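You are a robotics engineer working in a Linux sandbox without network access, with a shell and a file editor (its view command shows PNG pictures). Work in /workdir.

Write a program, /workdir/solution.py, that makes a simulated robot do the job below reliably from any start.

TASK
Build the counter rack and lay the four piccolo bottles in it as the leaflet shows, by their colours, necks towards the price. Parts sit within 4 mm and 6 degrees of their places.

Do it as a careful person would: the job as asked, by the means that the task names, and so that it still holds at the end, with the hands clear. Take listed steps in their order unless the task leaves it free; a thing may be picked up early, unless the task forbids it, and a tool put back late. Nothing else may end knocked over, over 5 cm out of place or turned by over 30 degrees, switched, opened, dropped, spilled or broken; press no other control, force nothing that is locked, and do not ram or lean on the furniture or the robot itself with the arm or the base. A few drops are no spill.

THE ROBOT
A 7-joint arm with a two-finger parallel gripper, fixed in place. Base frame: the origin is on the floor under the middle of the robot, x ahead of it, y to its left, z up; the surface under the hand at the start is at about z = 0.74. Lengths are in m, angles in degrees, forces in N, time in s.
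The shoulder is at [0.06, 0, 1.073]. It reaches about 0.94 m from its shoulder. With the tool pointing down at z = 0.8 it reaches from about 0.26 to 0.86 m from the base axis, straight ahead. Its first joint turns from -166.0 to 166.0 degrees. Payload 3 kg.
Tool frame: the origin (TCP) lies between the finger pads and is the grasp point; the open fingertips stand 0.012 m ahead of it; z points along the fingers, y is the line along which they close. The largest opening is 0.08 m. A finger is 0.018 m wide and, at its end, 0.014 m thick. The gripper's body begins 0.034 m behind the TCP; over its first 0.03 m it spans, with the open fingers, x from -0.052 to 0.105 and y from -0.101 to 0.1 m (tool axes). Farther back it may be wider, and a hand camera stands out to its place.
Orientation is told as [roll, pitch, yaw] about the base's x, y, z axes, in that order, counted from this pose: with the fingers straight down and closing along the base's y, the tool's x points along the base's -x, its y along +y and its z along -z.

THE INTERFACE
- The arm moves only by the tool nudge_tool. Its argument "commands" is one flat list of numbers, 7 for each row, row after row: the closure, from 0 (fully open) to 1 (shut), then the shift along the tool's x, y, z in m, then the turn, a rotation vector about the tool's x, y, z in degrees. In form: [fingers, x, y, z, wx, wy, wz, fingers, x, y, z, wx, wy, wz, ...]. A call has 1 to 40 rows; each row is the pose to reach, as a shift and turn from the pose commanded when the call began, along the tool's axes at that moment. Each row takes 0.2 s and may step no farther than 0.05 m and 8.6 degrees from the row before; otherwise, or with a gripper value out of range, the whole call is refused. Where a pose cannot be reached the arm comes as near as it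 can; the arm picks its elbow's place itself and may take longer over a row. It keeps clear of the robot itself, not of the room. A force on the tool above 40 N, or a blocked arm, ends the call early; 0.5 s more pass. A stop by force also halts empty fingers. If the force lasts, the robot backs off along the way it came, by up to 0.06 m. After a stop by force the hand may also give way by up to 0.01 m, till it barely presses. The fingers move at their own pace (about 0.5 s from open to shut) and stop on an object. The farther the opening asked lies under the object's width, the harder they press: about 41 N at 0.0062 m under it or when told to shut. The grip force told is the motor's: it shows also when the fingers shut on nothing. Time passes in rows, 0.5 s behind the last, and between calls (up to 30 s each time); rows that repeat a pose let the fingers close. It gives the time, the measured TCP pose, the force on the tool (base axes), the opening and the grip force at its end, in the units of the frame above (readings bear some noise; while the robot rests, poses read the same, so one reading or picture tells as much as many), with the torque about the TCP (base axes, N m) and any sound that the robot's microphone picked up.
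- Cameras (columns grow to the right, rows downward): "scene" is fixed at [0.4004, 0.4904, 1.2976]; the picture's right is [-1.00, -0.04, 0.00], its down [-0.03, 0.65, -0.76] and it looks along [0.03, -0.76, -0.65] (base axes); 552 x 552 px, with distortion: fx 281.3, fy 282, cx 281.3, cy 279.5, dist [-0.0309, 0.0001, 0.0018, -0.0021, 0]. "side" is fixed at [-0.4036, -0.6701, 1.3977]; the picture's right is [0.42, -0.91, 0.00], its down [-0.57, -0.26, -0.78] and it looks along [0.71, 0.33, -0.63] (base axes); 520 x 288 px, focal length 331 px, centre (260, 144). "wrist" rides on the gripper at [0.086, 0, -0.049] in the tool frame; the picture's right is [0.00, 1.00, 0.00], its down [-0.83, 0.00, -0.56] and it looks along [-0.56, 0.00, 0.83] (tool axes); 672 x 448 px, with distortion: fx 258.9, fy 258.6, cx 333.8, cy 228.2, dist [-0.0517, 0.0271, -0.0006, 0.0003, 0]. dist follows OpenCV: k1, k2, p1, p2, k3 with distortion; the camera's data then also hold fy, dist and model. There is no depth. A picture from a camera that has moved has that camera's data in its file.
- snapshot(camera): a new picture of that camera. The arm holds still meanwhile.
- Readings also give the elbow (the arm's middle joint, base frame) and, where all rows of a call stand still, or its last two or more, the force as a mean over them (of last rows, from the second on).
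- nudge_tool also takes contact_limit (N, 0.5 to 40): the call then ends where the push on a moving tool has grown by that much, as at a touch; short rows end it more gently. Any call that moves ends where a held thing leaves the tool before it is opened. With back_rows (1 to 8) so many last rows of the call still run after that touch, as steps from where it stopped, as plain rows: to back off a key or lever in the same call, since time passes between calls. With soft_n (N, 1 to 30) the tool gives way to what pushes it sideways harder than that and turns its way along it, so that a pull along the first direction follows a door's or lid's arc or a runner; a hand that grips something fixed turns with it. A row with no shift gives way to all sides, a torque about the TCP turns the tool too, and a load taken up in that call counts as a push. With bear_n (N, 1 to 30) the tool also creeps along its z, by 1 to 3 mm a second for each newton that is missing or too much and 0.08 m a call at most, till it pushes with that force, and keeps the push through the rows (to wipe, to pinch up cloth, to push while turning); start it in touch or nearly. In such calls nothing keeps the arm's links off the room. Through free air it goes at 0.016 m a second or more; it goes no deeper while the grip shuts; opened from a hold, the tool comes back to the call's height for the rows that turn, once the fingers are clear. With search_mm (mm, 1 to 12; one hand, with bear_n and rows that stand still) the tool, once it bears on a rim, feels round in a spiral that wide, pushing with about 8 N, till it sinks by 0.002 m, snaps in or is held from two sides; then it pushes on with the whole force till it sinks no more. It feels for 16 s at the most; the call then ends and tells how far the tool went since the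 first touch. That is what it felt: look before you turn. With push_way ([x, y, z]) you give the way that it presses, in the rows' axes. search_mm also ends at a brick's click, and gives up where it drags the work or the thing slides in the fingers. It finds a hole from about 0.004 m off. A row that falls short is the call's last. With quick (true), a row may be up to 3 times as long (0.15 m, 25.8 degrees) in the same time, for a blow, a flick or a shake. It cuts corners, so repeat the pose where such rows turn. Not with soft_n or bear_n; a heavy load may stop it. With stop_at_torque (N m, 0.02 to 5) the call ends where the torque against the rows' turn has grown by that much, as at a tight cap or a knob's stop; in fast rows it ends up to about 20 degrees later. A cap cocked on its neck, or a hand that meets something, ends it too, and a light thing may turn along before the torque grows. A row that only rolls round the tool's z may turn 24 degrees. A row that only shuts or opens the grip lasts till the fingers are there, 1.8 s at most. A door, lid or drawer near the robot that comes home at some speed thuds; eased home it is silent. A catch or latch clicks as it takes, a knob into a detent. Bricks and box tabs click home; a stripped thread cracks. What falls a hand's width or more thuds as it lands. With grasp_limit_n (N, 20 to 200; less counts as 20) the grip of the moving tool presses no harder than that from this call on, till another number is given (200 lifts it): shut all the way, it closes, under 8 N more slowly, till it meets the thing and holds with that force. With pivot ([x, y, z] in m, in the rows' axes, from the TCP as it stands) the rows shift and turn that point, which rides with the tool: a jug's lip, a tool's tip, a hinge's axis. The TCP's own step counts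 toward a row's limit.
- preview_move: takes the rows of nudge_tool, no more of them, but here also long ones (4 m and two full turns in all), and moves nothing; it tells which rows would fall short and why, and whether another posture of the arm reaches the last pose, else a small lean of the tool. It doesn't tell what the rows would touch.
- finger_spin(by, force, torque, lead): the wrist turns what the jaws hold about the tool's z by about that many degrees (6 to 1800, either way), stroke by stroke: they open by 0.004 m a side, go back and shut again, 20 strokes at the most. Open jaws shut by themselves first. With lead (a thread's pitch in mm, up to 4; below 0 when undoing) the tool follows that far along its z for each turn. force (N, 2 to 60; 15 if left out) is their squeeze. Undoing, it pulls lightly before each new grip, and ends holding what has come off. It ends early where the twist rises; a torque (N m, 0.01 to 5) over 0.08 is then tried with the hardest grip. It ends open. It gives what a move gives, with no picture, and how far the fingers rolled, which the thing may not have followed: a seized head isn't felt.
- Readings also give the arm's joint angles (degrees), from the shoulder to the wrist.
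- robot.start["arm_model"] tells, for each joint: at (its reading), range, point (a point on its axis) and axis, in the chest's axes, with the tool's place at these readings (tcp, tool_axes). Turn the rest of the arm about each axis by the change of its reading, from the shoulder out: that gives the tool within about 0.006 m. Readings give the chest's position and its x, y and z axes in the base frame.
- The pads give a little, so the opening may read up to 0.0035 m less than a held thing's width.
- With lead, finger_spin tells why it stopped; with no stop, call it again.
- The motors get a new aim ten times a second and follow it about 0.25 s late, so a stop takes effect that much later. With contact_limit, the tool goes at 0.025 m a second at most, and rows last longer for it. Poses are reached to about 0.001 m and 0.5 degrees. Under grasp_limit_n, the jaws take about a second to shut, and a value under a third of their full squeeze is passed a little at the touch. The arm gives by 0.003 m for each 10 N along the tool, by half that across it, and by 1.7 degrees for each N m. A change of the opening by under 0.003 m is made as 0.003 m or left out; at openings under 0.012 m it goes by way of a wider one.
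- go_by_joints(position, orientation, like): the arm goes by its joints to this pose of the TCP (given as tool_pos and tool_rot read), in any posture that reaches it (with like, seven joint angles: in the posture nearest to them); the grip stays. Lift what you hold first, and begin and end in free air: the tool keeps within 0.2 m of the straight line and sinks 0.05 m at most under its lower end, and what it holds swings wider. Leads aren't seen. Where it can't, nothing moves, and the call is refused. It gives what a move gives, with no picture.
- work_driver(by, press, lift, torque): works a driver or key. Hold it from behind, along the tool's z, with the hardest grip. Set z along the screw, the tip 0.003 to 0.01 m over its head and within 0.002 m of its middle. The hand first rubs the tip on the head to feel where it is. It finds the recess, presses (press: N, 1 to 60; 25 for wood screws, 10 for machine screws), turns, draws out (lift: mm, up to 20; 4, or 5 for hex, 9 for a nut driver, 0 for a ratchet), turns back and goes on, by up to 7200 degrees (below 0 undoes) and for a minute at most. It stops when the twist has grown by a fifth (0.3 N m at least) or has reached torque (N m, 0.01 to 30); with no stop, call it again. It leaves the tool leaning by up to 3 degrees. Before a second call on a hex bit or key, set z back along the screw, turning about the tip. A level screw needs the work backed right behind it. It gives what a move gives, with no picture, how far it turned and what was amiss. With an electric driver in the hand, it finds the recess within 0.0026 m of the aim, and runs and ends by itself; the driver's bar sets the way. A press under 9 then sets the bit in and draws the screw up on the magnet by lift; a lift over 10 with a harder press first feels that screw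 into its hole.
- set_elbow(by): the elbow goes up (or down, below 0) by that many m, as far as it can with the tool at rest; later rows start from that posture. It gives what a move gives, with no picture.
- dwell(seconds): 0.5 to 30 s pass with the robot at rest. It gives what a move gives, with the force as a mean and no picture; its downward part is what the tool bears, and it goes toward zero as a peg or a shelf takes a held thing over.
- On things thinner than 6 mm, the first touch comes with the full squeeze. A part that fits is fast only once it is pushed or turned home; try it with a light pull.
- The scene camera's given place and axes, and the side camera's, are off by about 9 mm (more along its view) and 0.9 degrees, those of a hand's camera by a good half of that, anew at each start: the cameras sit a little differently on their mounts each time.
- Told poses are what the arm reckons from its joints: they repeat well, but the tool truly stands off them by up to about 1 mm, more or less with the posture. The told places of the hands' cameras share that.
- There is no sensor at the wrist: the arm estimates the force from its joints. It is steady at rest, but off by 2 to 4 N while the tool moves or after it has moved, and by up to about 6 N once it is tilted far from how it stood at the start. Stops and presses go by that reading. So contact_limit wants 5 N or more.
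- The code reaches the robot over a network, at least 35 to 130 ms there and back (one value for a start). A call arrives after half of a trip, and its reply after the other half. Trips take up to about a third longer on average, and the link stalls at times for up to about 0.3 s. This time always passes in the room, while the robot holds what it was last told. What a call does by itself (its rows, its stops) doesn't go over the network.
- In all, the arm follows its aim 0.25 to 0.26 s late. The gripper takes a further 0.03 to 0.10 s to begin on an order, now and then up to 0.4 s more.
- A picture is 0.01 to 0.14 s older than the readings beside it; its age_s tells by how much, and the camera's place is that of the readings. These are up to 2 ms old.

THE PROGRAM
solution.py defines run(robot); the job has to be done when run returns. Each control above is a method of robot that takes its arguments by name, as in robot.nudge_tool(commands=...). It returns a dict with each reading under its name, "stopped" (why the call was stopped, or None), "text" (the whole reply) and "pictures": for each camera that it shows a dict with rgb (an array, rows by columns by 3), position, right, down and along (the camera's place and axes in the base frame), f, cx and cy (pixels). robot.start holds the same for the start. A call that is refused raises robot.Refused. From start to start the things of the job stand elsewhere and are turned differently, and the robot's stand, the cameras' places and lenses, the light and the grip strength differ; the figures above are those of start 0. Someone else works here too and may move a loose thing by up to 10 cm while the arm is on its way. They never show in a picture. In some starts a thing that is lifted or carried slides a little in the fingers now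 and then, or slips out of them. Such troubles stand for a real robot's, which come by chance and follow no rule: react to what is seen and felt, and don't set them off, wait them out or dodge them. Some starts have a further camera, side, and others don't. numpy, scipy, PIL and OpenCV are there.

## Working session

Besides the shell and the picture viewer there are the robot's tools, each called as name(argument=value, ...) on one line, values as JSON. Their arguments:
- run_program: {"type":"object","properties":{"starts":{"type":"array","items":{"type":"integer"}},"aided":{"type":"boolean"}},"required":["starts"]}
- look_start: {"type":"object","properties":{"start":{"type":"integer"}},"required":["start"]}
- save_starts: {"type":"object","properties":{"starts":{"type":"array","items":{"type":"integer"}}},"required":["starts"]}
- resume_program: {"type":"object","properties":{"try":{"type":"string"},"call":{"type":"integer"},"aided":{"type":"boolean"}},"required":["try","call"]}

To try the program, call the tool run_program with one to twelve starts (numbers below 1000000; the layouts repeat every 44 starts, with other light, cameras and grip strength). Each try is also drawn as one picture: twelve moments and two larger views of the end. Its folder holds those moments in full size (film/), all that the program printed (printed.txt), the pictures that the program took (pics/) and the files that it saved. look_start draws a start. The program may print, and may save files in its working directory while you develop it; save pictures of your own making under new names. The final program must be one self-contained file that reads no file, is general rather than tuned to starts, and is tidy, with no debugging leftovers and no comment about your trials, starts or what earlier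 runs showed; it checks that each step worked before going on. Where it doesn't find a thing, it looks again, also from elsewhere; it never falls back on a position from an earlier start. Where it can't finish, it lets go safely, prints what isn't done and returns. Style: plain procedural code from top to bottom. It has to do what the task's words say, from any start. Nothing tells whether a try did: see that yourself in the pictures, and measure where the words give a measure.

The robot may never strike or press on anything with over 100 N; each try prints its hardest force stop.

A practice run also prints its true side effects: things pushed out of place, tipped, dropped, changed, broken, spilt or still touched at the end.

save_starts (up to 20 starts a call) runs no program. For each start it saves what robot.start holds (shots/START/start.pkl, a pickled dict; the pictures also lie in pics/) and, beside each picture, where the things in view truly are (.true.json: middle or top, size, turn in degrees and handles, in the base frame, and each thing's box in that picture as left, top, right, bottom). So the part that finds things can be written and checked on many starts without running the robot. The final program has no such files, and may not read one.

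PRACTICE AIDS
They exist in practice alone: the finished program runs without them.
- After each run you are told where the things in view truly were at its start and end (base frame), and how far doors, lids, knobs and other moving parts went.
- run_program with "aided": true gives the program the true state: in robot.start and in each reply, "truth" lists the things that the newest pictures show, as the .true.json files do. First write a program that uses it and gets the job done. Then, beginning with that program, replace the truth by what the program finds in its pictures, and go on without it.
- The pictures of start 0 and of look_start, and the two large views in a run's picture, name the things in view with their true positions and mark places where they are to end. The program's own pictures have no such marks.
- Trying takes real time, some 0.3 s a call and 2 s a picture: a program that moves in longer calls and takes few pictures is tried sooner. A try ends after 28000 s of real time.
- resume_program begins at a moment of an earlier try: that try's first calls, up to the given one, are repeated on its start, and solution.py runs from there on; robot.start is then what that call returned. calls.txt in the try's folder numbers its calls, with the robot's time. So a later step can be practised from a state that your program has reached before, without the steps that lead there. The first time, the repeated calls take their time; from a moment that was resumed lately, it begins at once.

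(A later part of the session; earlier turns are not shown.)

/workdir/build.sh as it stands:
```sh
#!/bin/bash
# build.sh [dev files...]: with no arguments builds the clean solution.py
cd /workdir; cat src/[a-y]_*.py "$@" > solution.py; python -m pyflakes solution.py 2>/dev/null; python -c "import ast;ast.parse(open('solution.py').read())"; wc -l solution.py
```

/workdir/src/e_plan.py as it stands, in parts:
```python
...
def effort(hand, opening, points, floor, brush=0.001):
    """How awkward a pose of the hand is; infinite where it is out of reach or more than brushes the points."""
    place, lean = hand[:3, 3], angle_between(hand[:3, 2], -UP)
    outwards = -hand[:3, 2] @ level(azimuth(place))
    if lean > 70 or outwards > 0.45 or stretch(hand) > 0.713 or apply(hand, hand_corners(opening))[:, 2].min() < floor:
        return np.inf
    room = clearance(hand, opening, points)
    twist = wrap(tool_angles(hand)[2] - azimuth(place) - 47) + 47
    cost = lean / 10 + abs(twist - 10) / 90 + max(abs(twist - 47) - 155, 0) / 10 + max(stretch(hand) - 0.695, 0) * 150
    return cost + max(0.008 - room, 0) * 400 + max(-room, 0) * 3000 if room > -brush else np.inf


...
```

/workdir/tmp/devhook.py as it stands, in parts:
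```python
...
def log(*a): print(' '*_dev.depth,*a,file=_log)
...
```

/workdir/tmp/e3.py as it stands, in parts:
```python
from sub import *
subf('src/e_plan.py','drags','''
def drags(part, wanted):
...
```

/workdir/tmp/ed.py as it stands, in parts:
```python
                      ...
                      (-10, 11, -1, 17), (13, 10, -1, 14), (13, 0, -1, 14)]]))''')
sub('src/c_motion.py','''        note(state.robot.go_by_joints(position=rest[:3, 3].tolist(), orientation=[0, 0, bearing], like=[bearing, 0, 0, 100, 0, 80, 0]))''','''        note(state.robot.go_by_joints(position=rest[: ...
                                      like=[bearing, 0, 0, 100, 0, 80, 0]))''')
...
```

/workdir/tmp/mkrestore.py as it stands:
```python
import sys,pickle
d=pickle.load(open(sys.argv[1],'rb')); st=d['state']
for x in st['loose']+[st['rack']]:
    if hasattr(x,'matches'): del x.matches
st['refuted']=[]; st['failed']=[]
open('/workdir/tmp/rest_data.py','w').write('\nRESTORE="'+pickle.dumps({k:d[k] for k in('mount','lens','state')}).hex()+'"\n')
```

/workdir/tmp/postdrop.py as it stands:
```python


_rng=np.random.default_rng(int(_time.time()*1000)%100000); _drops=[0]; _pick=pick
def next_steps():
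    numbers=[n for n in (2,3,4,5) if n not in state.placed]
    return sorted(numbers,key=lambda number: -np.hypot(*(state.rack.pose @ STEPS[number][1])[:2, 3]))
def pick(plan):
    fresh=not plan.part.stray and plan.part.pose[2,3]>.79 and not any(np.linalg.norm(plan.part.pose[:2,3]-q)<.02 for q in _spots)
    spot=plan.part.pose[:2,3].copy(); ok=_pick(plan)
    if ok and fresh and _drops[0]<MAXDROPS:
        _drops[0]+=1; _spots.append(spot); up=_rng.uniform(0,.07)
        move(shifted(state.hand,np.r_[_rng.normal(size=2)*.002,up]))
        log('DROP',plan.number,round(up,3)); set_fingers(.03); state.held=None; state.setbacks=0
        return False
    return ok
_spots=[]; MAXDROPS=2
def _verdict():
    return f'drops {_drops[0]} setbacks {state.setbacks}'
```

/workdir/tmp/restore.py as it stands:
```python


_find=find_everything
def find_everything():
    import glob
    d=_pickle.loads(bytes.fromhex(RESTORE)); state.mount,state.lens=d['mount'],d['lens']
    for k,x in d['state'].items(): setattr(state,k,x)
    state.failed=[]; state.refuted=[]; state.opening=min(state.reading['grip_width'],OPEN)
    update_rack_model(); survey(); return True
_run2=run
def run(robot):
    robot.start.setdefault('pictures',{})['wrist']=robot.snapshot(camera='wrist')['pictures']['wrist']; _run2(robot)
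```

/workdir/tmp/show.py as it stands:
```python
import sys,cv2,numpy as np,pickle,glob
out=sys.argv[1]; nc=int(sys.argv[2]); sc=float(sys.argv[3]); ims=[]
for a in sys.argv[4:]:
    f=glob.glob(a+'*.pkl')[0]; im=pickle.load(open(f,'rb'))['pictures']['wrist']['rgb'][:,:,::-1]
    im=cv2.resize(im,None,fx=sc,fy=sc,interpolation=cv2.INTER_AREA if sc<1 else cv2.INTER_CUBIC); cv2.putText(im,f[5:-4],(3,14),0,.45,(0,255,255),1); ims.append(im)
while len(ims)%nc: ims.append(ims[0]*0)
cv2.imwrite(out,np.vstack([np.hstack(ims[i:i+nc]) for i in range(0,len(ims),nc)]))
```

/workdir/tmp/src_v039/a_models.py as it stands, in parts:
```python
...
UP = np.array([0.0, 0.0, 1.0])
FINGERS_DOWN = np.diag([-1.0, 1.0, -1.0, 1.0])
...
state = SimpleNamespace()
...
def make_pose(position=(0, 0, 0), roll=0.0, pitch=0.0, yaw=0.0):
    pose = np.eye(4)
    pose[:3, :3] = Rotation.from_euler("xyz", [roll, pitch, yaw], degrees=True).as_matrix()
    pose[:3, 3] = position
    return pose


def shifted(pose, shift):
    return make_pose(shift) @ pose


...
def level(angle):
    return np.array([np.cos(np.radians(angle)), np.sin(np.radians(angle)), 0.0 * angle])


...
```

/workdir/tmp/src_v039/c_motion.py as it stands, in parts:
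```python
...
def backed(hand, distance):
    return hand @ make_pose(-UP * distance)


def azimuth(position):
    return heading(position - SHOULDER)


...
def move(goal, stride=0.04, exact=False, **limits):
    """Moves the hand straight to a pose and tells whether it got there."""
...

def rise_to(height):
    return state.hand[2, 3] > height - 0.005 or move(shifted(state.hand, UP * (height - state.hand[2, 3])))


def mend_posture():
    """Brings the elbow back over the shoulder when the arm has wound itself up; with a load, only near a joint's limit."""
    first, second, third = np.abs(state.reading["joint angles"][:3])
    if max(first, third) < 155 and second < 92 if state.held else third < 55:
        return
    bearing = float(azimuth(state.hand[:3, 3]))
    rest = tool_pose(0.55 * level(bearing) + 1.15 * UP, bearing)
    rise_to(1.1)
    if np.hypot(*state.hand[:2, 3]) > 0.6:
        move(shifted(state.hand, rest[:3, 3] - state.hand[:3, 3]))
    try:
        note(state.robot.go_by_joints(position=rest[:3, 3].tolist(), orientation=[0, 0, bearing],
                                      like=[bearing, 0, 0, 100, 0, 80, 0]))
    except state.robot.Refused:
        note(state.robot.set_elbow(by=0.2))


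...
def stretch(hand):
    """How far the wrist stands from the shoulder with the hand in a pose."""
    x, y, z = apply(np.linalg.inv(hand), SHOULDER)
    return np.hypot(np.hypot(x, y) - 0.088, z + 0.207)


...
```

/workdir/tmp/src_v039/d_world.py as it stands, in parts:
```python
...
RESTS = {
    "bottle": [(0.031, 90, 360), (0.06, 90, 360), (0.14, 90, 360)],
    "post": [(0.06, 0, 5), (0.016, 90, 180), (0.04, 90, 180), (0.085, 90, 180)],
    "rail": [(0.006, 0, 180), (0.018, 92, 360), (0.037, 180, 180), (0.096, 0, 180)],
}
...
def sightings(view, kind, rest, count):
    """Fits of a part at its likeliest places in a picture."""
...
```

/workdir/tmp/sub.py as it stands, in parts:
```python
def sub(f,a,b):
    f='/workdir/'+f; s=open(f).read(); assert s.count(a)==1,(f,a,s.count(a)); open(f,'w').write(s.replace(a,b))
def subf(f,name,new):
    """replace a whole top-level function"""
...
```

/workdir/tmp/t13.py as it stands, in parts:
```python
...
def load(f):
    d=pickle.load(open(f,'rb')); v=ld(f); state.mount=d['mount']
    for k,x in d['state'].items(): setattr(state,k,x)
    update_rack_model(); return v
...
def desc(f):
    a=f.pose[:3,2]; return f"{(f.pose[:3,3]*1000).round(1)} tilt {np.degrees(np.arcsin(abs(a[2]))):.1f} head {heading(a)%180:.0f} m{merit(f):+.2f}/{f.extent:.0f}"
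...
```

```bash
cd /workdir && sed -n '322,374p' runs/041_start132/log.txt | cut -c1-260; grep -c . runs/041_start132/log.txt; grep -E '^ *\[[0-9]+\] t' runs/041_start132/log.txt | awk '{print}' | sed -n '140,600p' | sed -E 's/.*\[([-0-9.]+), ([-0-9.]+), ([-0-9.]+)\] \[.*\] F.* q (\[[^]]*\]).*/\1 \2 \3 \4/' | cut -c1-60 | uniq -c | tail -5
```

```text
  [149] pic 37
  < best_fit post(73.8 -637.7 759.0 | 89.8 -0.1 113.2) m+0.04/120  
  [150] t 254.6 3  [0.1446, -0.6068, 0.8235] [-0.2, 40.2, 23.0] F [-1.1, -0.3, 0.3] w 0.0283 q [-69, 34, -7, 112, -57, 44, -51]  
  [151] t 256.8 2 {'contact_limit': 14} [0.1253, -0.615, 0.7969] [0.4, 40.0, 23.8] F [-0.6, -0.2, 1.4] w 0.0283 q [-70, 38, -8, 110, -59, 42, -51]  
  [152] t 257.7 2 {'contact_limit': 14} [0.1245, -0.616, 0.7971] [-0.4, 39.7, 22.8] F [-0.4, -0.4, 0.6] w 0.0283 q [-70, 38, -8, 110, -59, 41, -50]  
  [153] t 258.7 2 {'contact_limit': 14} [0.1256, -0.6159, 0.7979] [0.5, 40.1, 23.4] F [0.2, -0.8, 1.1] w 0.0283 q [-70, 38, -8, 110, -58, 42, -51]  
  [154] t 261.3 10 {'contact_limit': 12} [0.101, -0.6264, 0.7669] [-0.3, 39.7, 22.8] F [-0.3, -0.7, 1.4] w 0.0283 q [-71, 43, -10, 108, -60, 38, -50]  
  [155] pic 38
  < best_fit post(73.1 -636.5 758.7 | 89.9 -0.2 113.1) m-0.09/161  
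  [156] t 262.8 3  [0.101, -0.6265, 0.7657] [-0.2, 39.8, 22.8] F [-0.2, -0.6, 0.1] w 0.0186 q [-71, 43, -10, 108, -60, 38, -50]  
  [157] t 264.5 5  [0.101, -0.6262, 0.8012] [-0.2, 39.8, 22.8] F [0.7, -1.7, -1.3] w 0.0186 q [-71, 38, -9, 110, -58, 40, -52]  
  [158] pic 39
   < best_fit post(73.1 -638.2 794.3 | 89.6 -0.0 113.0) m-0.08/145  
  < measure_hold True  (18.9 -0.2 24.8 | -130.2 0.1 89.8)
 < pick True cpu0.3 
 > place 3
   [159] t 266.3 5  [0.1009, -0.626, 0.9451] [-0.3, 39.7, 23.0] F [-1.6, -0.5, 0.2] w 0.0186 q [-73, 21, -6, 114, -52, 49, -65]  
   [160] t 270.3 16  [0.2513, -0.2492, 0.9443] [0.3, -49.7, -39.5] F [-2.3, -2.9, -0.5] w 0.0186 q [-45, -34, -4, 174, 147, 11, -156]  
   [161] t 271.2 2  [0.2517, -0.2498, 0.9396] [0.2, -49.7, -39.5] F [-3.0, -1.3, 1.7] w 0.0186 q [-46, -32, -4, 174, 148, 12, -156]  
   [162] pic 40
    < best_fit post(256.9 -254.2 909.2 | -0.4 0.1 50.8) m+0.01/146  
   < measure_hold True  (18.8 -0.2 24.9 | -130.7 -0.0 89.7)
   < best_fit rack(345.8 -326.8 739.1 | -0.1 -0.2 110.7) m+0.06/689  
   [163] t 273.5 6  [0.2514, -0.2498, 0.8588] [0.8, -49.4, -39.9] F [-0.5, -0.2, 0.6] w 0.0186 q [-47, -12, -10, 173, 157, 32, -173]  
   [164] t 274.5 2  [0.2527, -0.2495, 0.8588] [0.3, -49.1, -39.8] F [-1.0, 0.8, 0.1] w 0.0186 q [-47, -12, -9, 173, 158, 31, -173]  
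   [165] t 275.5 2  [0.2526, -0.2496, 0.8589] [0.3, -49.1, -39.8] F [-1.0, 0.8, 0.1] w 0.0186 q [-47, -12, -9, 173, 158, 31, -173]  
   [166] pic 41
    < best_fit post(257.6 -253.7 828.3 | -0.1 -0.1 50.6) m-0.01/146  
   < measure_hold True  (18.9 -0.1 24.9 | -131.0 0.1 89.8)
   < best_fit rack(346.1 -326.8 739.7 | 0.2 -0.2 110.9) m+0.06/746  
   [167] t 276.9 2  [0.2524, -0.2497, 0.855] [0.8, -48.7, -39.7] F [-1.9, -1.2, 2.0] w 0.0186 q [-47, -11, -10, 173, 157, 32, -172]  
   [168] t 277.9 2  [0.2528, -0.2506, 0.8551] [-0.3, -48.7, -38.9] F [-1.1, -1.0, 1.9] w 0.0186 q [-47, -10, -9, 173, 158, 32, -174]  
   [169] t 278.9 2  [0.2527, -0.2496, 0.8551] [-0.2, -48.7, -39.4] F [-2.1, -1.2, 1.7] w 0.0186 q [-47, -11, -9, 173, 159, 32, -174]  
  < line_up (252.8 -249.8 837.9 | 180.0 48.7 140.7)  
  > lower_into (252.8 -249.8 837.9 | 180.0 48.7 140.7)
   [170] t 281.1 8 {'contact_limit': 10} [0.2521, -0.2498, 0.8375] [0.3, -49.3, -39.3] F [-1.6, -1.3, 8.1] w 0.0186 q [-47, -6, -10, 173, 158, 37, -175]  
  < lower_into True cpu0.0 
  [171] t 282.9 3  [0.2518, -0.2497, 0.8376] [0.3, -49.3, -39.3] F [-1.0, -2.7, 0.7] w 0.0355 q [-47, -6, -10, 173, 158, 37, -175]  
  [172] t 283.6 5  [0.2466, -0.2446, 0.8432] [0.3, -48.6, -39.3] F [-2.1, -1.1, 0.3] w 0.0355 q [-37, -9, -21, 174, 158, 34, -176]  
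  [173] t 284.4 5  [0.2455, -0.2447, 0.8431] [0.3, -48.6, -39.3] F [-3.5, -1.3, 1.0] w 0.0355 q [-32, -9, -27, 174, 158, 34, -178]  
  [174] t 285.2 5  [0.2457, -0.2446, 0.8431] [0.3, -48.6, -39.3] F [-3.3, -1.3, 0.7] w 0.0355 q [-32, -9, -27, 174, 158, 34, -178]  
  [175] t 286.8 3  [0.2457, -0.2446, 0.8431] [0.3, -48.6, -39.3] F [-3.3, -1.4, 0.8] w 0.08 q [-32, -9, -27, 174, 158, 34, -178]  
  TRUTH rack post [0.257, -0.253, 0.807] 153.0 180 21
  [176] pic 42
  > check_place 3 [view]
   < best_fit post(256.0 -253.0 806.7 | -0.1 0.3 112.5) m+0.10/123  
   < best_fit rack(345.8 -327.0 739.9 | 0.2 -0.2 110.9) m+0.08/643  
  < check_place True cpu0.3 
 < place True cpu1.0 
 > inspect_rack
  [177] t 287.9 5  [0.2457, -0.2447, 0.8452] [0.3, -48.6, -39.3] F [-2.3, -1.3, 1.1] w 0.08 q [-32, -10, -26, 174, 158, 33, -178]  
  [178] t 288.7 5  [0.2456, -0.2446, 0.8451] [0.3, -48.6, -39.3] F [-2.6, -1.4, 1.3] w 0.08 q [-32, -10, -27, 174, 158, 33, -178]  
  [179] t 289.5 5  [0.2456, -0.2446, 0.8451] [0.3, -48.6, -39.3] F [-2.6, -1.2, 1.2] w 0.08 q [-32, -10, -27, 174, 158, 33, -178]  
1092
     99 0.2456 -0.2446 0.8451 [-32, -10, -27, 174, 158, 33, -178]
      1 0.2456 -0.2446 0.8451 [-32, -10, -26, 174, 158, 33, -178]
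    248 0.2456 -0.2446 0.8451 [-32, -10, -27, 174, 158, 33, -178]
```

```bash
cd /workdir && python - <<'E'
import pickle,glob
d=pickle.load(open(sorted(glob.glob('shots/*/start.pkl'))[0],'rb'))
for j in (d['arm_model']['joints'] if isinstance(d['arm_model'],dict) and 'joints' in d['arm_model'] else [d['arm_model']]): print(j)
d=pickle.load(open('runs/041_start132/043.pkl','rb')); print(d['last']['text'])
E
```

```text
{'at': [-6.07, -18.63, -4.0, 148.75, -1.67, 49.83, -8.78], 'range': [[-164.0, 164.0], [-99.0, 99.0], [-164.0, 164.0], [6.0, 174.0], [-164.0, 164.0], [-33.0, 179.0], [-209.0, 119.0]], 'point': [[0.06, 0.0, 0.0], [0.06, 0.0, 0.0], [-0.0404, 0.0107, 0.2994], [0.0365, -0.0033, 0.3257], [0.3788, -0.0586, 0.1412], [0.3788, -0.0586, 0.1412], [0.4658, -0.0721, 0.0342]], 'axis': [[0.0, 0.0, 1.0], [0.1058, 0.9944, 0.0], [-0.3177, 0.0338, 0.9476], [0.1713, 0.985, 0.0223], [0.7554, -0.1168, -0.6447], [0.1528, 0.9883, 0.0], [0.0005, -0.0001, -1.0]], 'slides': [False, False, False, False, False, False, False], 'tcp': [0.4659, -0.0721, -0.0658], 'tool_axes': [[-1.0, 0.0001, -0.0005], [0.0001, 1.0, -0.0001], [0.0005, -0.0001, -1.0]]}
t: 289.5
tool_pos: [0.2456, -0.2446, 0.8451]
tool_rot: [0.3, -48.6, -39.3]
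wrist_force: [-2.6, -1.2, 1.2]
ft_torque: [0.32, 0.0, 0.35]
grip_width: 0.08
gripper_force: 0.0
joint angles: [-32.5, -9.5, -26.6, 173.7, 158.0, 33.2, -177.6]
elbow: [0.0569, -0.042, 1.3969]
out of reach, approached as far as the arm can: row 1 (row 1: the arm would meet the robot's body; short by 0.036 m and 0.0 degrees)
joints allow a turn about the tool's z of: [0.0, -30.0]
chest position: [0.0001, -0.0001, 1.073]
chest axes: [[1.0, 0.0, 0.0], [0.0, 1.0, 0.0], [0.0, 0.0, 1.0]]
```

```bash
cd /workdir && python tmp/show.py tmp/v.png 2 1 runs/041_start142/045 runs/041_start142/0{53,58,59}; python - <<'E'
import pickle
for n in (12,45,78):
    d=pickle.load(open(f'/workdir/runs/041_start142/{n:03d}.pkl','rb'))
    for t in d['truth']:
        if 'leaflet' in t['name'] : print(t)
E
```

```text
{'name': 'leaflet', 'centre': [0.605, 0.666, 0.873], 'size': [0.42, 0.193, 0.265], 'yaw': -46.0, 'tilt': 0, 'foot_top_z': [0.74, 1.005]}
{'name': 'leaflet', 'centre': [0.606, 0.666, 0.873], 'size': [0.42, 0.193, 0.265], 'yaw': -46.0, 'tilt': 0, 'foot_top_z': [0.74, 1.005]}
{'name': 'leaflet', 'centre': [0.63, 0.687, 0.873], 'size': [0.42, 0.193, 0.265], 'yaw': -42.0, 'tilt': 0, 'foot_top_z': [0.74, 1.005]}
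```

View /workdir/tmp/v.png

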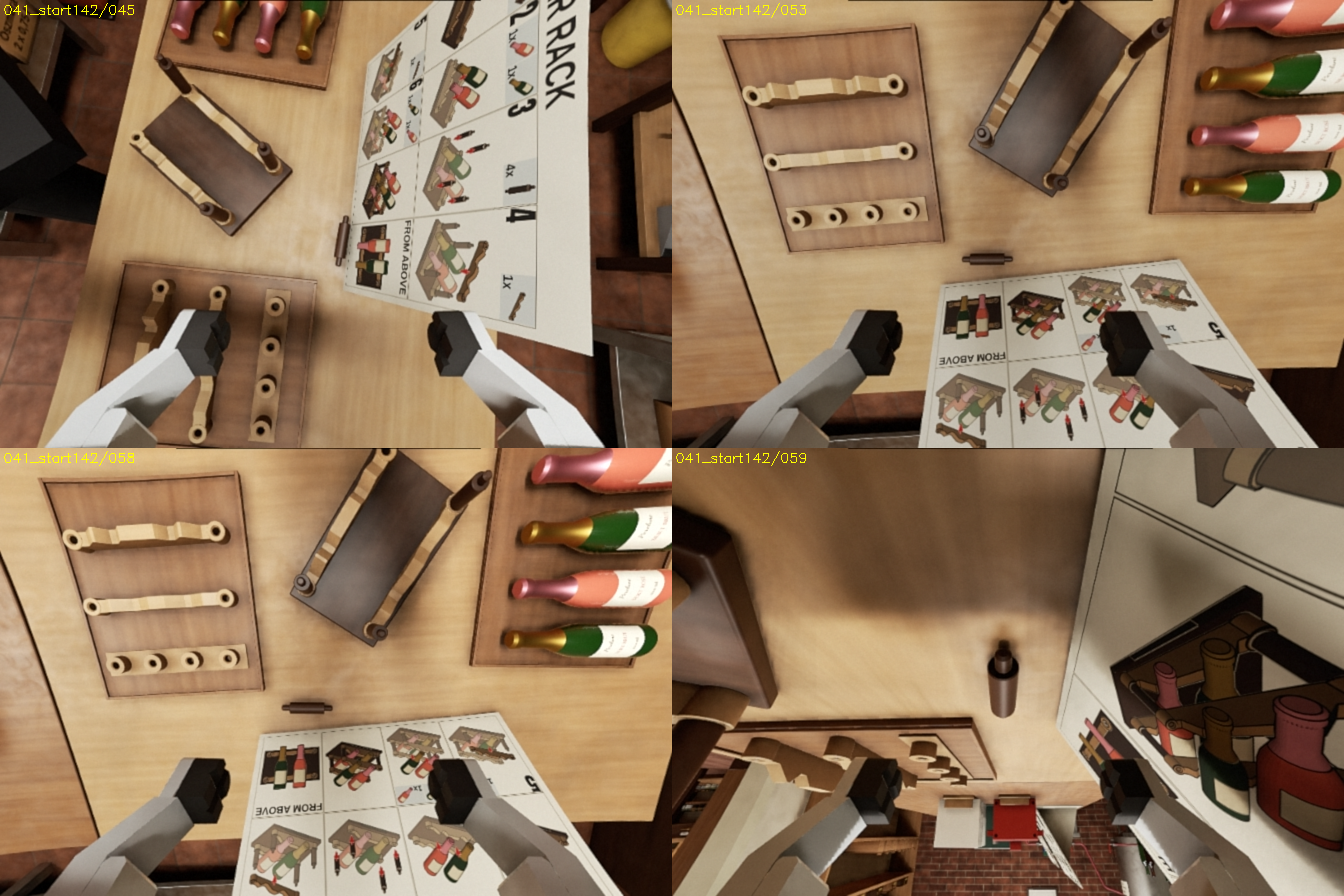

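```bash
cd /workdir && for d in runs/041_*; do echo $d $(grep -c DROP $d/log.txt) drops, lying picks: $(grep -E '> pick.*post\([-0-9.]+ [-0-9.]+ 7[5-8]' $d/log.txt | wc -l) draw: $(grep -c '< draw_clear True' $d/log.txt) pickfalse $(grep -c '< pick False' $d/log.txt); done; cat > tmp/t22.py <<'E'
from t13 import *
for r,ns in (('041_start134',(6,7,8)),('041_start132',(6,7,8))):
  for n in ns:
    v=load(f'runs/{r}/{n:03d}.pkl')
    T=[np.array(t['centre']) for t in v.truth if 'post' in t['name']]
    if not T: continue
    print(r,n,v.hand[:3,3])
    for f in sightings(v,'post',RESTS['post'][0],9):
        d=min(np.linalg.norm(f.pose[:3,3]-t) for t in T)
        print('   ',desc(f),'err',round(d*1000))
E
export OMP_NUM_THREADS=1; python tmp/t22.py; grep -n -m12 'pic ' runs/041_start134/log.txt | tr '\n' ' '; grep -n -m1 '> survey' runs/041_start134/log.txt
```

```text
runs/041_start132 2 drops, lying picks: 1 draw: 0 pickfalse 0
runs/041_start133 2 drops, lying picks: 0 draw: 0 pickfalse 0
runs/041_start134 0 drops, lying picks: 0 draw: 0 pickfalse 0
runs/041_start135 2 drops, lying picks: 0 draw: 0 pickfalse 0
runs/041_start136 2 drops, lying picks: 2 draw: 0 pickfalse 0
runs/041_start137 2 drops, lying picks: 0 draw: 0 pickfalse 0
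runs/041_start138 2 drops, lying picks: 0 draw: 0 pickfalse 0
runs/041_start139 2 drops, lying picks: 1 draw: 0 pickfalse 1
runs/041_start140 2 drops, lying picks: 0 draw: 0 pickfalse 0
runs/041_start141 2 drops, lying picks: 0 draw: 0 pickfalse 0
runs/041_start142 2 drops, lying picks: 8 draw: 0 pickfalse 8
runs/041_start143 2 drops, lying picks: 0 draw: 0 pickfalse 0
041_start134 6 [0.4   0.44  0.952]
    [362.1 473.  801.4] tilt 89.5 head 80 m-0.17/71 err 315
    [307.2 223.  798.9] tilt 89.6 head 109 m-0.23/107 err 342
    [268.  404.6 804. ] tilt 89.0 head 82 m-0.29/77 err 378
    [329.5 469.4 800.7] tilt 89.1 head 84 m-0.30/72 err 342
041_start134 7 [0.19  0.612 1.087]
    [307.1 491.1 797.8] tilt 89.3 head 167 m-0.11/48 err 372
    [252.2 689.7 798.1] tilt 89.0 head 87 m-0.26/41 err 535
    [390.6 542.5 800.8] tilt 89.0 head 104 m-0.14/49 err 333
    [484.5 392.1 799.3] tilt 89.8 head 53 m-0.22/72 err 169
    [175.  585.9 800. ] tilt 89.8 head 172 m-0.29/41 err 534
    [100.6 446.5 798.4] tilt 88.8 head 102 m-0.31/53 err 551
    [461.1 413.7 798.9] tilt 89.2 head 47 m-0.33/65 err 200
041_start134 8 [0.613 0.185 1.088]
    [676.7 272.5 799.6] tilt 89.6 head 57 m+0.20/41 err 2
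    [635.4 315.9 799.7] tilt 89.7 head 67 m+0.22/42 err 2
    [718.2 228.9 798.4] tilt 89.6 head 38 m+0.17/41 err 0
    [451.7 288.9 797.4] tilt 89.1 head 140 m-0.20/50 err 186
    [441.1  97.4 799.9] tilt 89.2 head 130 m-0.27/55 err 294
    [439.8 495.2 798.1] tilt 88.8 head 174 m-0.17/62 err 265
    [672.3 461.3 800.9] tilt 89.5 head 165 m-0.17/47 err 149
    [623.3 508.9 805.6] tilt 89.1 head 168 m-0.21/52 err 193
041_start132 6 [ 0.619 -0.171  1.084]
    [576.5 -69.3 800.3] tilt 89.6 head 136 m-0.28/49 err 611
    [ 360.9 -401.5  798.2] tilt 89.3 head 23 m-0.20/81 err 215
    [ 450.5 -367.9  800.6] tilt 89.4 head 152 m-0.22/60 err 300
    [ 653.  -157.1  798.3] tilt 89.1 head 129 m-0.31/45 err 592
    [793.7   6.3 797.2] tilt 89.6 head 39 m-0.25/48 err 807
    [696.9 -76.9 800.7] tilt 89.6 head 144 m-0.27/45 err 680
041_start132 7 [ 0.204 -0.609  1.083]
    [ 128.  -449.2  799. ] tilt 89.3 head 58 m-0.16/57 err 163
    [  99.8 -694.7  800.4] tilt 89.8 head 15 m+0.13/45 err 3
    [ 144.5 -654.   800.8] tilt 89.5 head 107 m+0.02/46 err 3
    [ 232.5 -573.9  800.4] tilt 89.7 head 165 m+0.11/44 err 2
    [ 325.8 -739.5  799.7] tilt 89.4 head 127 m-0.19/44 err 185
    [ 365.9 -686.3  799.4] tilt 89.9 head 137 m-0.22/45 err 174
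    [ 355.1 -719.6  799. ] tilt 89.3 head 149 m-0.22/44 err 190
    [ 350.9 -668.5  797.1] tilt 89.0 head 37 m-0.22/44 err 151
041_start132 8 [ 0.468 -0.442  1.083]
    [ 442.7 -409.   800.2] tilt 89.5 head 152 m-0.32/43 err 267
    [ 232.4 -574.6  798.1] tilt 89.7 head 15 m+0.06/58 err 1
    [ 190.6 -612.8  801.2] tilt 89.9 head 14 m-0.04/66 err 4
    [ 652.7 -537.1  804.6] tilt 89.5 head 35 m-0.31/45 err 421
    [ 144.1 -655.4  797.9] tilt 89.8 head 61 m+0.02/76 err 0
    [ 687.3 -716.4  801.7] tilt 89.4 head 51 m-0.25/47 err 476
    [ 514.  -459.7  800.7] tilt 89.5 head 60 m-0.29/45 err 303
    [ 406.2 -639.8  800. ] tilt 89.7 head 158 m-0.26/47 err 185
5:  [4] pic 1 8:  [6] pic 2 13:  [8] pic 3 15:  [10] pic 4 17:  [12] pic 5 20:  [15] pic 6 51:  [18] pic 7 53:  [20] pic 8 55:  [22] pic 9 137:  [25] pic 10 143:  [30] pic 11 147:  [33] pic 12 48: > survey
```

```bash
cd /workdir/tmp && cat > e4.py <<'E'
from sub import *
subf('src/c_motion.py','rise_to','''
def rise_to(height):
    """Lifts the hand straight, or else, where the arm is cramped or stretched, towards the middle of its reach."""
    for aside in 0, np.clip(0.55 - np.hypot(*state.hand[:2, 3]), -0.08, 0.08):
        place = state.hand[:3, 3]
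        if place[2] > height - 0.005 or move(shifted(state.hand, UP * (height - place[2]) + aside * level(azimuth(place)))):
            return True
        if state.reading["stopped"]:
            break
    return False
''')
sub('src/c_motion.py','''    first, second, third = np.abs(state.reading["joint angles"][:3])
    if max(first, third) < 155 and second < 92 if state.held else third < 55:
''','''    first, second, third, _, fifth = np.abs(state.reading["joint angles"][:5])
    if max(first, third) < 155 and second < 92 if state.held else third < 55 and fifth < 135:
''')
sub('src/e_plan.py','''    cost = lean / 10 + abs(twist - 10) / 90 + max(abs(twist - 47) - 155, 0) / 10 + max(stretch(hand) - 0.695, 0) * 150
''','''    cost = lean / 10 + abs(twist - 10) / 90 + max(abs(twist - 47) - 155, 0) / 10
    cost += max(stretch(hand) - 0.695, 0) * 150 + max(0.22 - stretch(backed(hand, 0.075)), 0) * 300
''')
sub('tmp/postdrop.py',"np.r_[_rng.normal(size=2)*.002,up]","level(_rng.uniform(0,360))*_rng.uniform(.003,.008)+UP*up")
sub('tmp/postdrop.py',"not plan.part.stray and ","")
sub('tmp/restore.py',"state.failed=[];","state.holders=state.holders if getattr(state,'holders',None) is not None else np.zeros((0,3)); state.failed=[];")
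E
python e4.py; cd ..; python - <<'E'
import glob,re,numpy as np,sys
sys.path.insert(0,'/workdir/tmp')
from h import *
for d in sorted(glob.glob('runs/0[34]*')):
    if not glob.glob(d+'/log.txt'): continue
    q=[];s=[]
    for l in open(d+'/log.txt'):
        m=re.search(r'\[([-\d.]+), ([-\d.]+), ([-\d.]+)\] \[([-\d.]+), ([-\d.]+), ([-\d.]+)\] F.* q (\[[^]]*\])',l)
        if m:
            x=list(map(float,m.groups()[:6])); q.append(eval(m.group(7))); s.append(stretch(make_pose(x[:3],*x[3:])@FINGERS_DOWN))
    q=np.array(q)
    if min(s)<.25 or abs(q[:,4]).max()>110: print(d,round(min(s),3),q[:,3].max(),abs(q[:,4]).max(),(abs(q[:,4])>135).sum())
E
python tmp/mkrestore.py runs/041_start132/042.pkl; ./build.sh tmp/devhook.py tmp/postdrop.py tmp/restore.py tmp/rest_data.py; sed -n 173,177p runs/041_start132/calls.txt
```

```text
runs/031_start24 0.183 172 162 11
runs/032_start45 0.331 148 149 80
runs/032_start49 0.305 157 165 63
runs/032_start51 0.227 169 145 8
runs/037_start51 0.219 165 164 14
runs/038_start74 0.211 170 131 0
runs/038_start75 0.163 164 159 16
runs/041_start132 0.115 174 159 367
runs/041_start136 0.208 168 157 12
1427 solution.py
173 284.4 s nudge_tool
174 285.2 s nudge_tool
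175 286.8 s nudge_tool
176 286.8 s snapshot
177 287.9 s nudge_tool
```

```bash
cd /workdir && python tmp/mkrestore.py runs/041_start132/043.pkl; ./build.sh tmp/devhook.py tmp/postdrop.py tmp/restore.py tmp/rest_data.py
```

```text
1427 solution.py
```

resume_program(try="041_start132", call=175, aided=true)

```text
start 132: the program ran to its end; ended at 307 s after 14 calls; force stops 0; side effects: none; picture: runs/042_start132/film.png
truly, at the start (base frame, m): rack plinth middle [0.346, -0.327, 0.767], turned 111.0 degrees; rack post middle [0.233, -0.574, 0.798], turned -138.0 degrees; rack post middle [0.189, -0.615, 0.798], turned -138.0 degrees; rack post middle [0.144, -0.655, 0.798], turned -138.0 degrees; rack post middle [0.1, -0.696, 0.798], turned -138.0 degrees; low cradle rail middle [0.106, -0.568, 0.762], turned -138.0 degrees; tall cradle rail middle [0.045, -0.502, 0.768], turned -138.0 degrees; piccolo bottle middle [0.574, -0.054, 0.775], turned -45.0 degrees; piccolo bottle middle [0.522, -0.001, 0.775], turned -45.0 degrees; piccolo bottle middle [0.627, -0.106, 0.775], turned -45.0 degrees; piccolo bottle middle [0.679, -0.159, 0.775], turned -45.0 degrees; parts board middle [0.099, -0.561, 0.754], turned -138.0 degrees; leaflet middle [0.487, -0.63, 0.873], turned -125.0 degrees
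truly, at the end (base frame, m): rack plinth middle [0.346, -0.327, 0.767], turned 111.0 degrees; rack post middle [0.328, -0.44, 0.807], turned -131.0 degrees; rack post middle [0.434, -0.4, 0.807], turned -98.0 degrees; rack post middle [0.257, -0.253, 0.807], turned 153.0 degrees; rack post middle [0.363, -0.213, 0.807], turned -90.0 degrees; low cradle rail middle [0.105, -0.569, 0.762], turned -138.0 degrees; tall cradle rail middle [0.045, -0.502, 0.768], turned -138.0 degrees; piccolo bottle middle [0.574, -0.054, 0.775], turned -45.0 degrees; piccolo bottle middle [0.522, -0.001, 0.775], turned -45.0 degrees; piccolo bottle middle [0.627, -0.106, 0.775], turned -45.0 degrees; piccolo bottle middle [0.679, -0.159, 0.775], turned -45.0 degrees; leaflet middle [0.487, -0.63, 0.873], turned -125.0 degrees; parts board middle [0.099, -0.561, 0.754], turned -138.0 degrees
Not done: step 1, a green bottle.
Not done: step 2, a pink bottle.
Not done: step 7, a low rail.
Not done: step 8, a tall rail.
Not done: step 9, a pink bottle.
Not done: step 10, a green bottle.
placed 4 pics 3 cpu 3 drops 0 setbacks 0
```

```bash
cd /workdir && grep -E '^ *\[[0-9]+\] t' runs/042_start132/log.txt | cut -c1-150; ./build.sh tmp/devhook.py tmp/postdrop.py
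```

```text
 [1] t 287.7 7  [0.2458, -0.2445, 0.8447] [0.3, -48.6, -39.3] F [-2.1, -2.1, 0.6] w 0.08 q [-32, -9, -26, 174, 158, 33, -178]  
 [2] t 288.5 7  [0.2457, -0.2445, 0.8446] [0.3, -48.6, -39.3] F [-2.4, -1.6, 0.5] w 0.08 q [-32, -9, -26, 174, 158, 33, -178]  
 [3] t 289.2 7  [0.2457, -0.2445, 0.8446] [0.3, -48.6, -39.3] F [-2.5, -1.8, 0.6] w 0.08 q [-32, -9, -26, 174, 158, 33, -178]  
 [4] t 291.4 8  [0.2937, -0.3076, 1.0795] [0.3, -48.6, -39.3] F [-2.5, 0.0, -0.2] w 0.08 q [-16, -37, -27, 151, 141, -18, -153]  
  [5] t 292.4 2  [0.2931, -0.3078, 1.1009] [0.3, -48.6, -39.3] F [-0.8, 0.0, 1.1] w 0.08 q [-13, -39, -28, 148, 140, -22, -153]  
  [6] t 296.7 0 {'position': [0.3327272053524066, -0.4379413280547721, 1.15], 'orientation': [0, 0, -52.77414040324554], 'like': [-52.77414040324554, 
  [7] t 299.5 11  [0.6188, -0.17, 1.0833] [0.0, 20.0, -15.1] F [-0.6, -0.7, 0.8] w 0.08 q [-34, 20, 21, 88, -6, 93, 3]  
  [9] t 301.9 8  [0.4158, -0.3025, 0.9904] [0.2, 11.8, -48.7] F [-1.7, -0.8, 1.4] w 0.08 q [-48, -2, 7, 131, 2, 62, 6]  
  [11] t 303.7 5  [0.3106, -0.3947, 0.9906] [-0.1, 12.1, -49.2] F [-1.4, -0.5, 1.1] w 0.08 q [-55, -1, -2, 131, -2, 63, -7]  
 [13] t 306.6 3  [0.3105, -0.3946, 1.0503] [-0.2, 12.0, -49.2] F [-0.6, -2.1, -0.3] w 0.08 q [-55, -6, -2, 126, -2, 71, -7]  
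1413 solution.py
```

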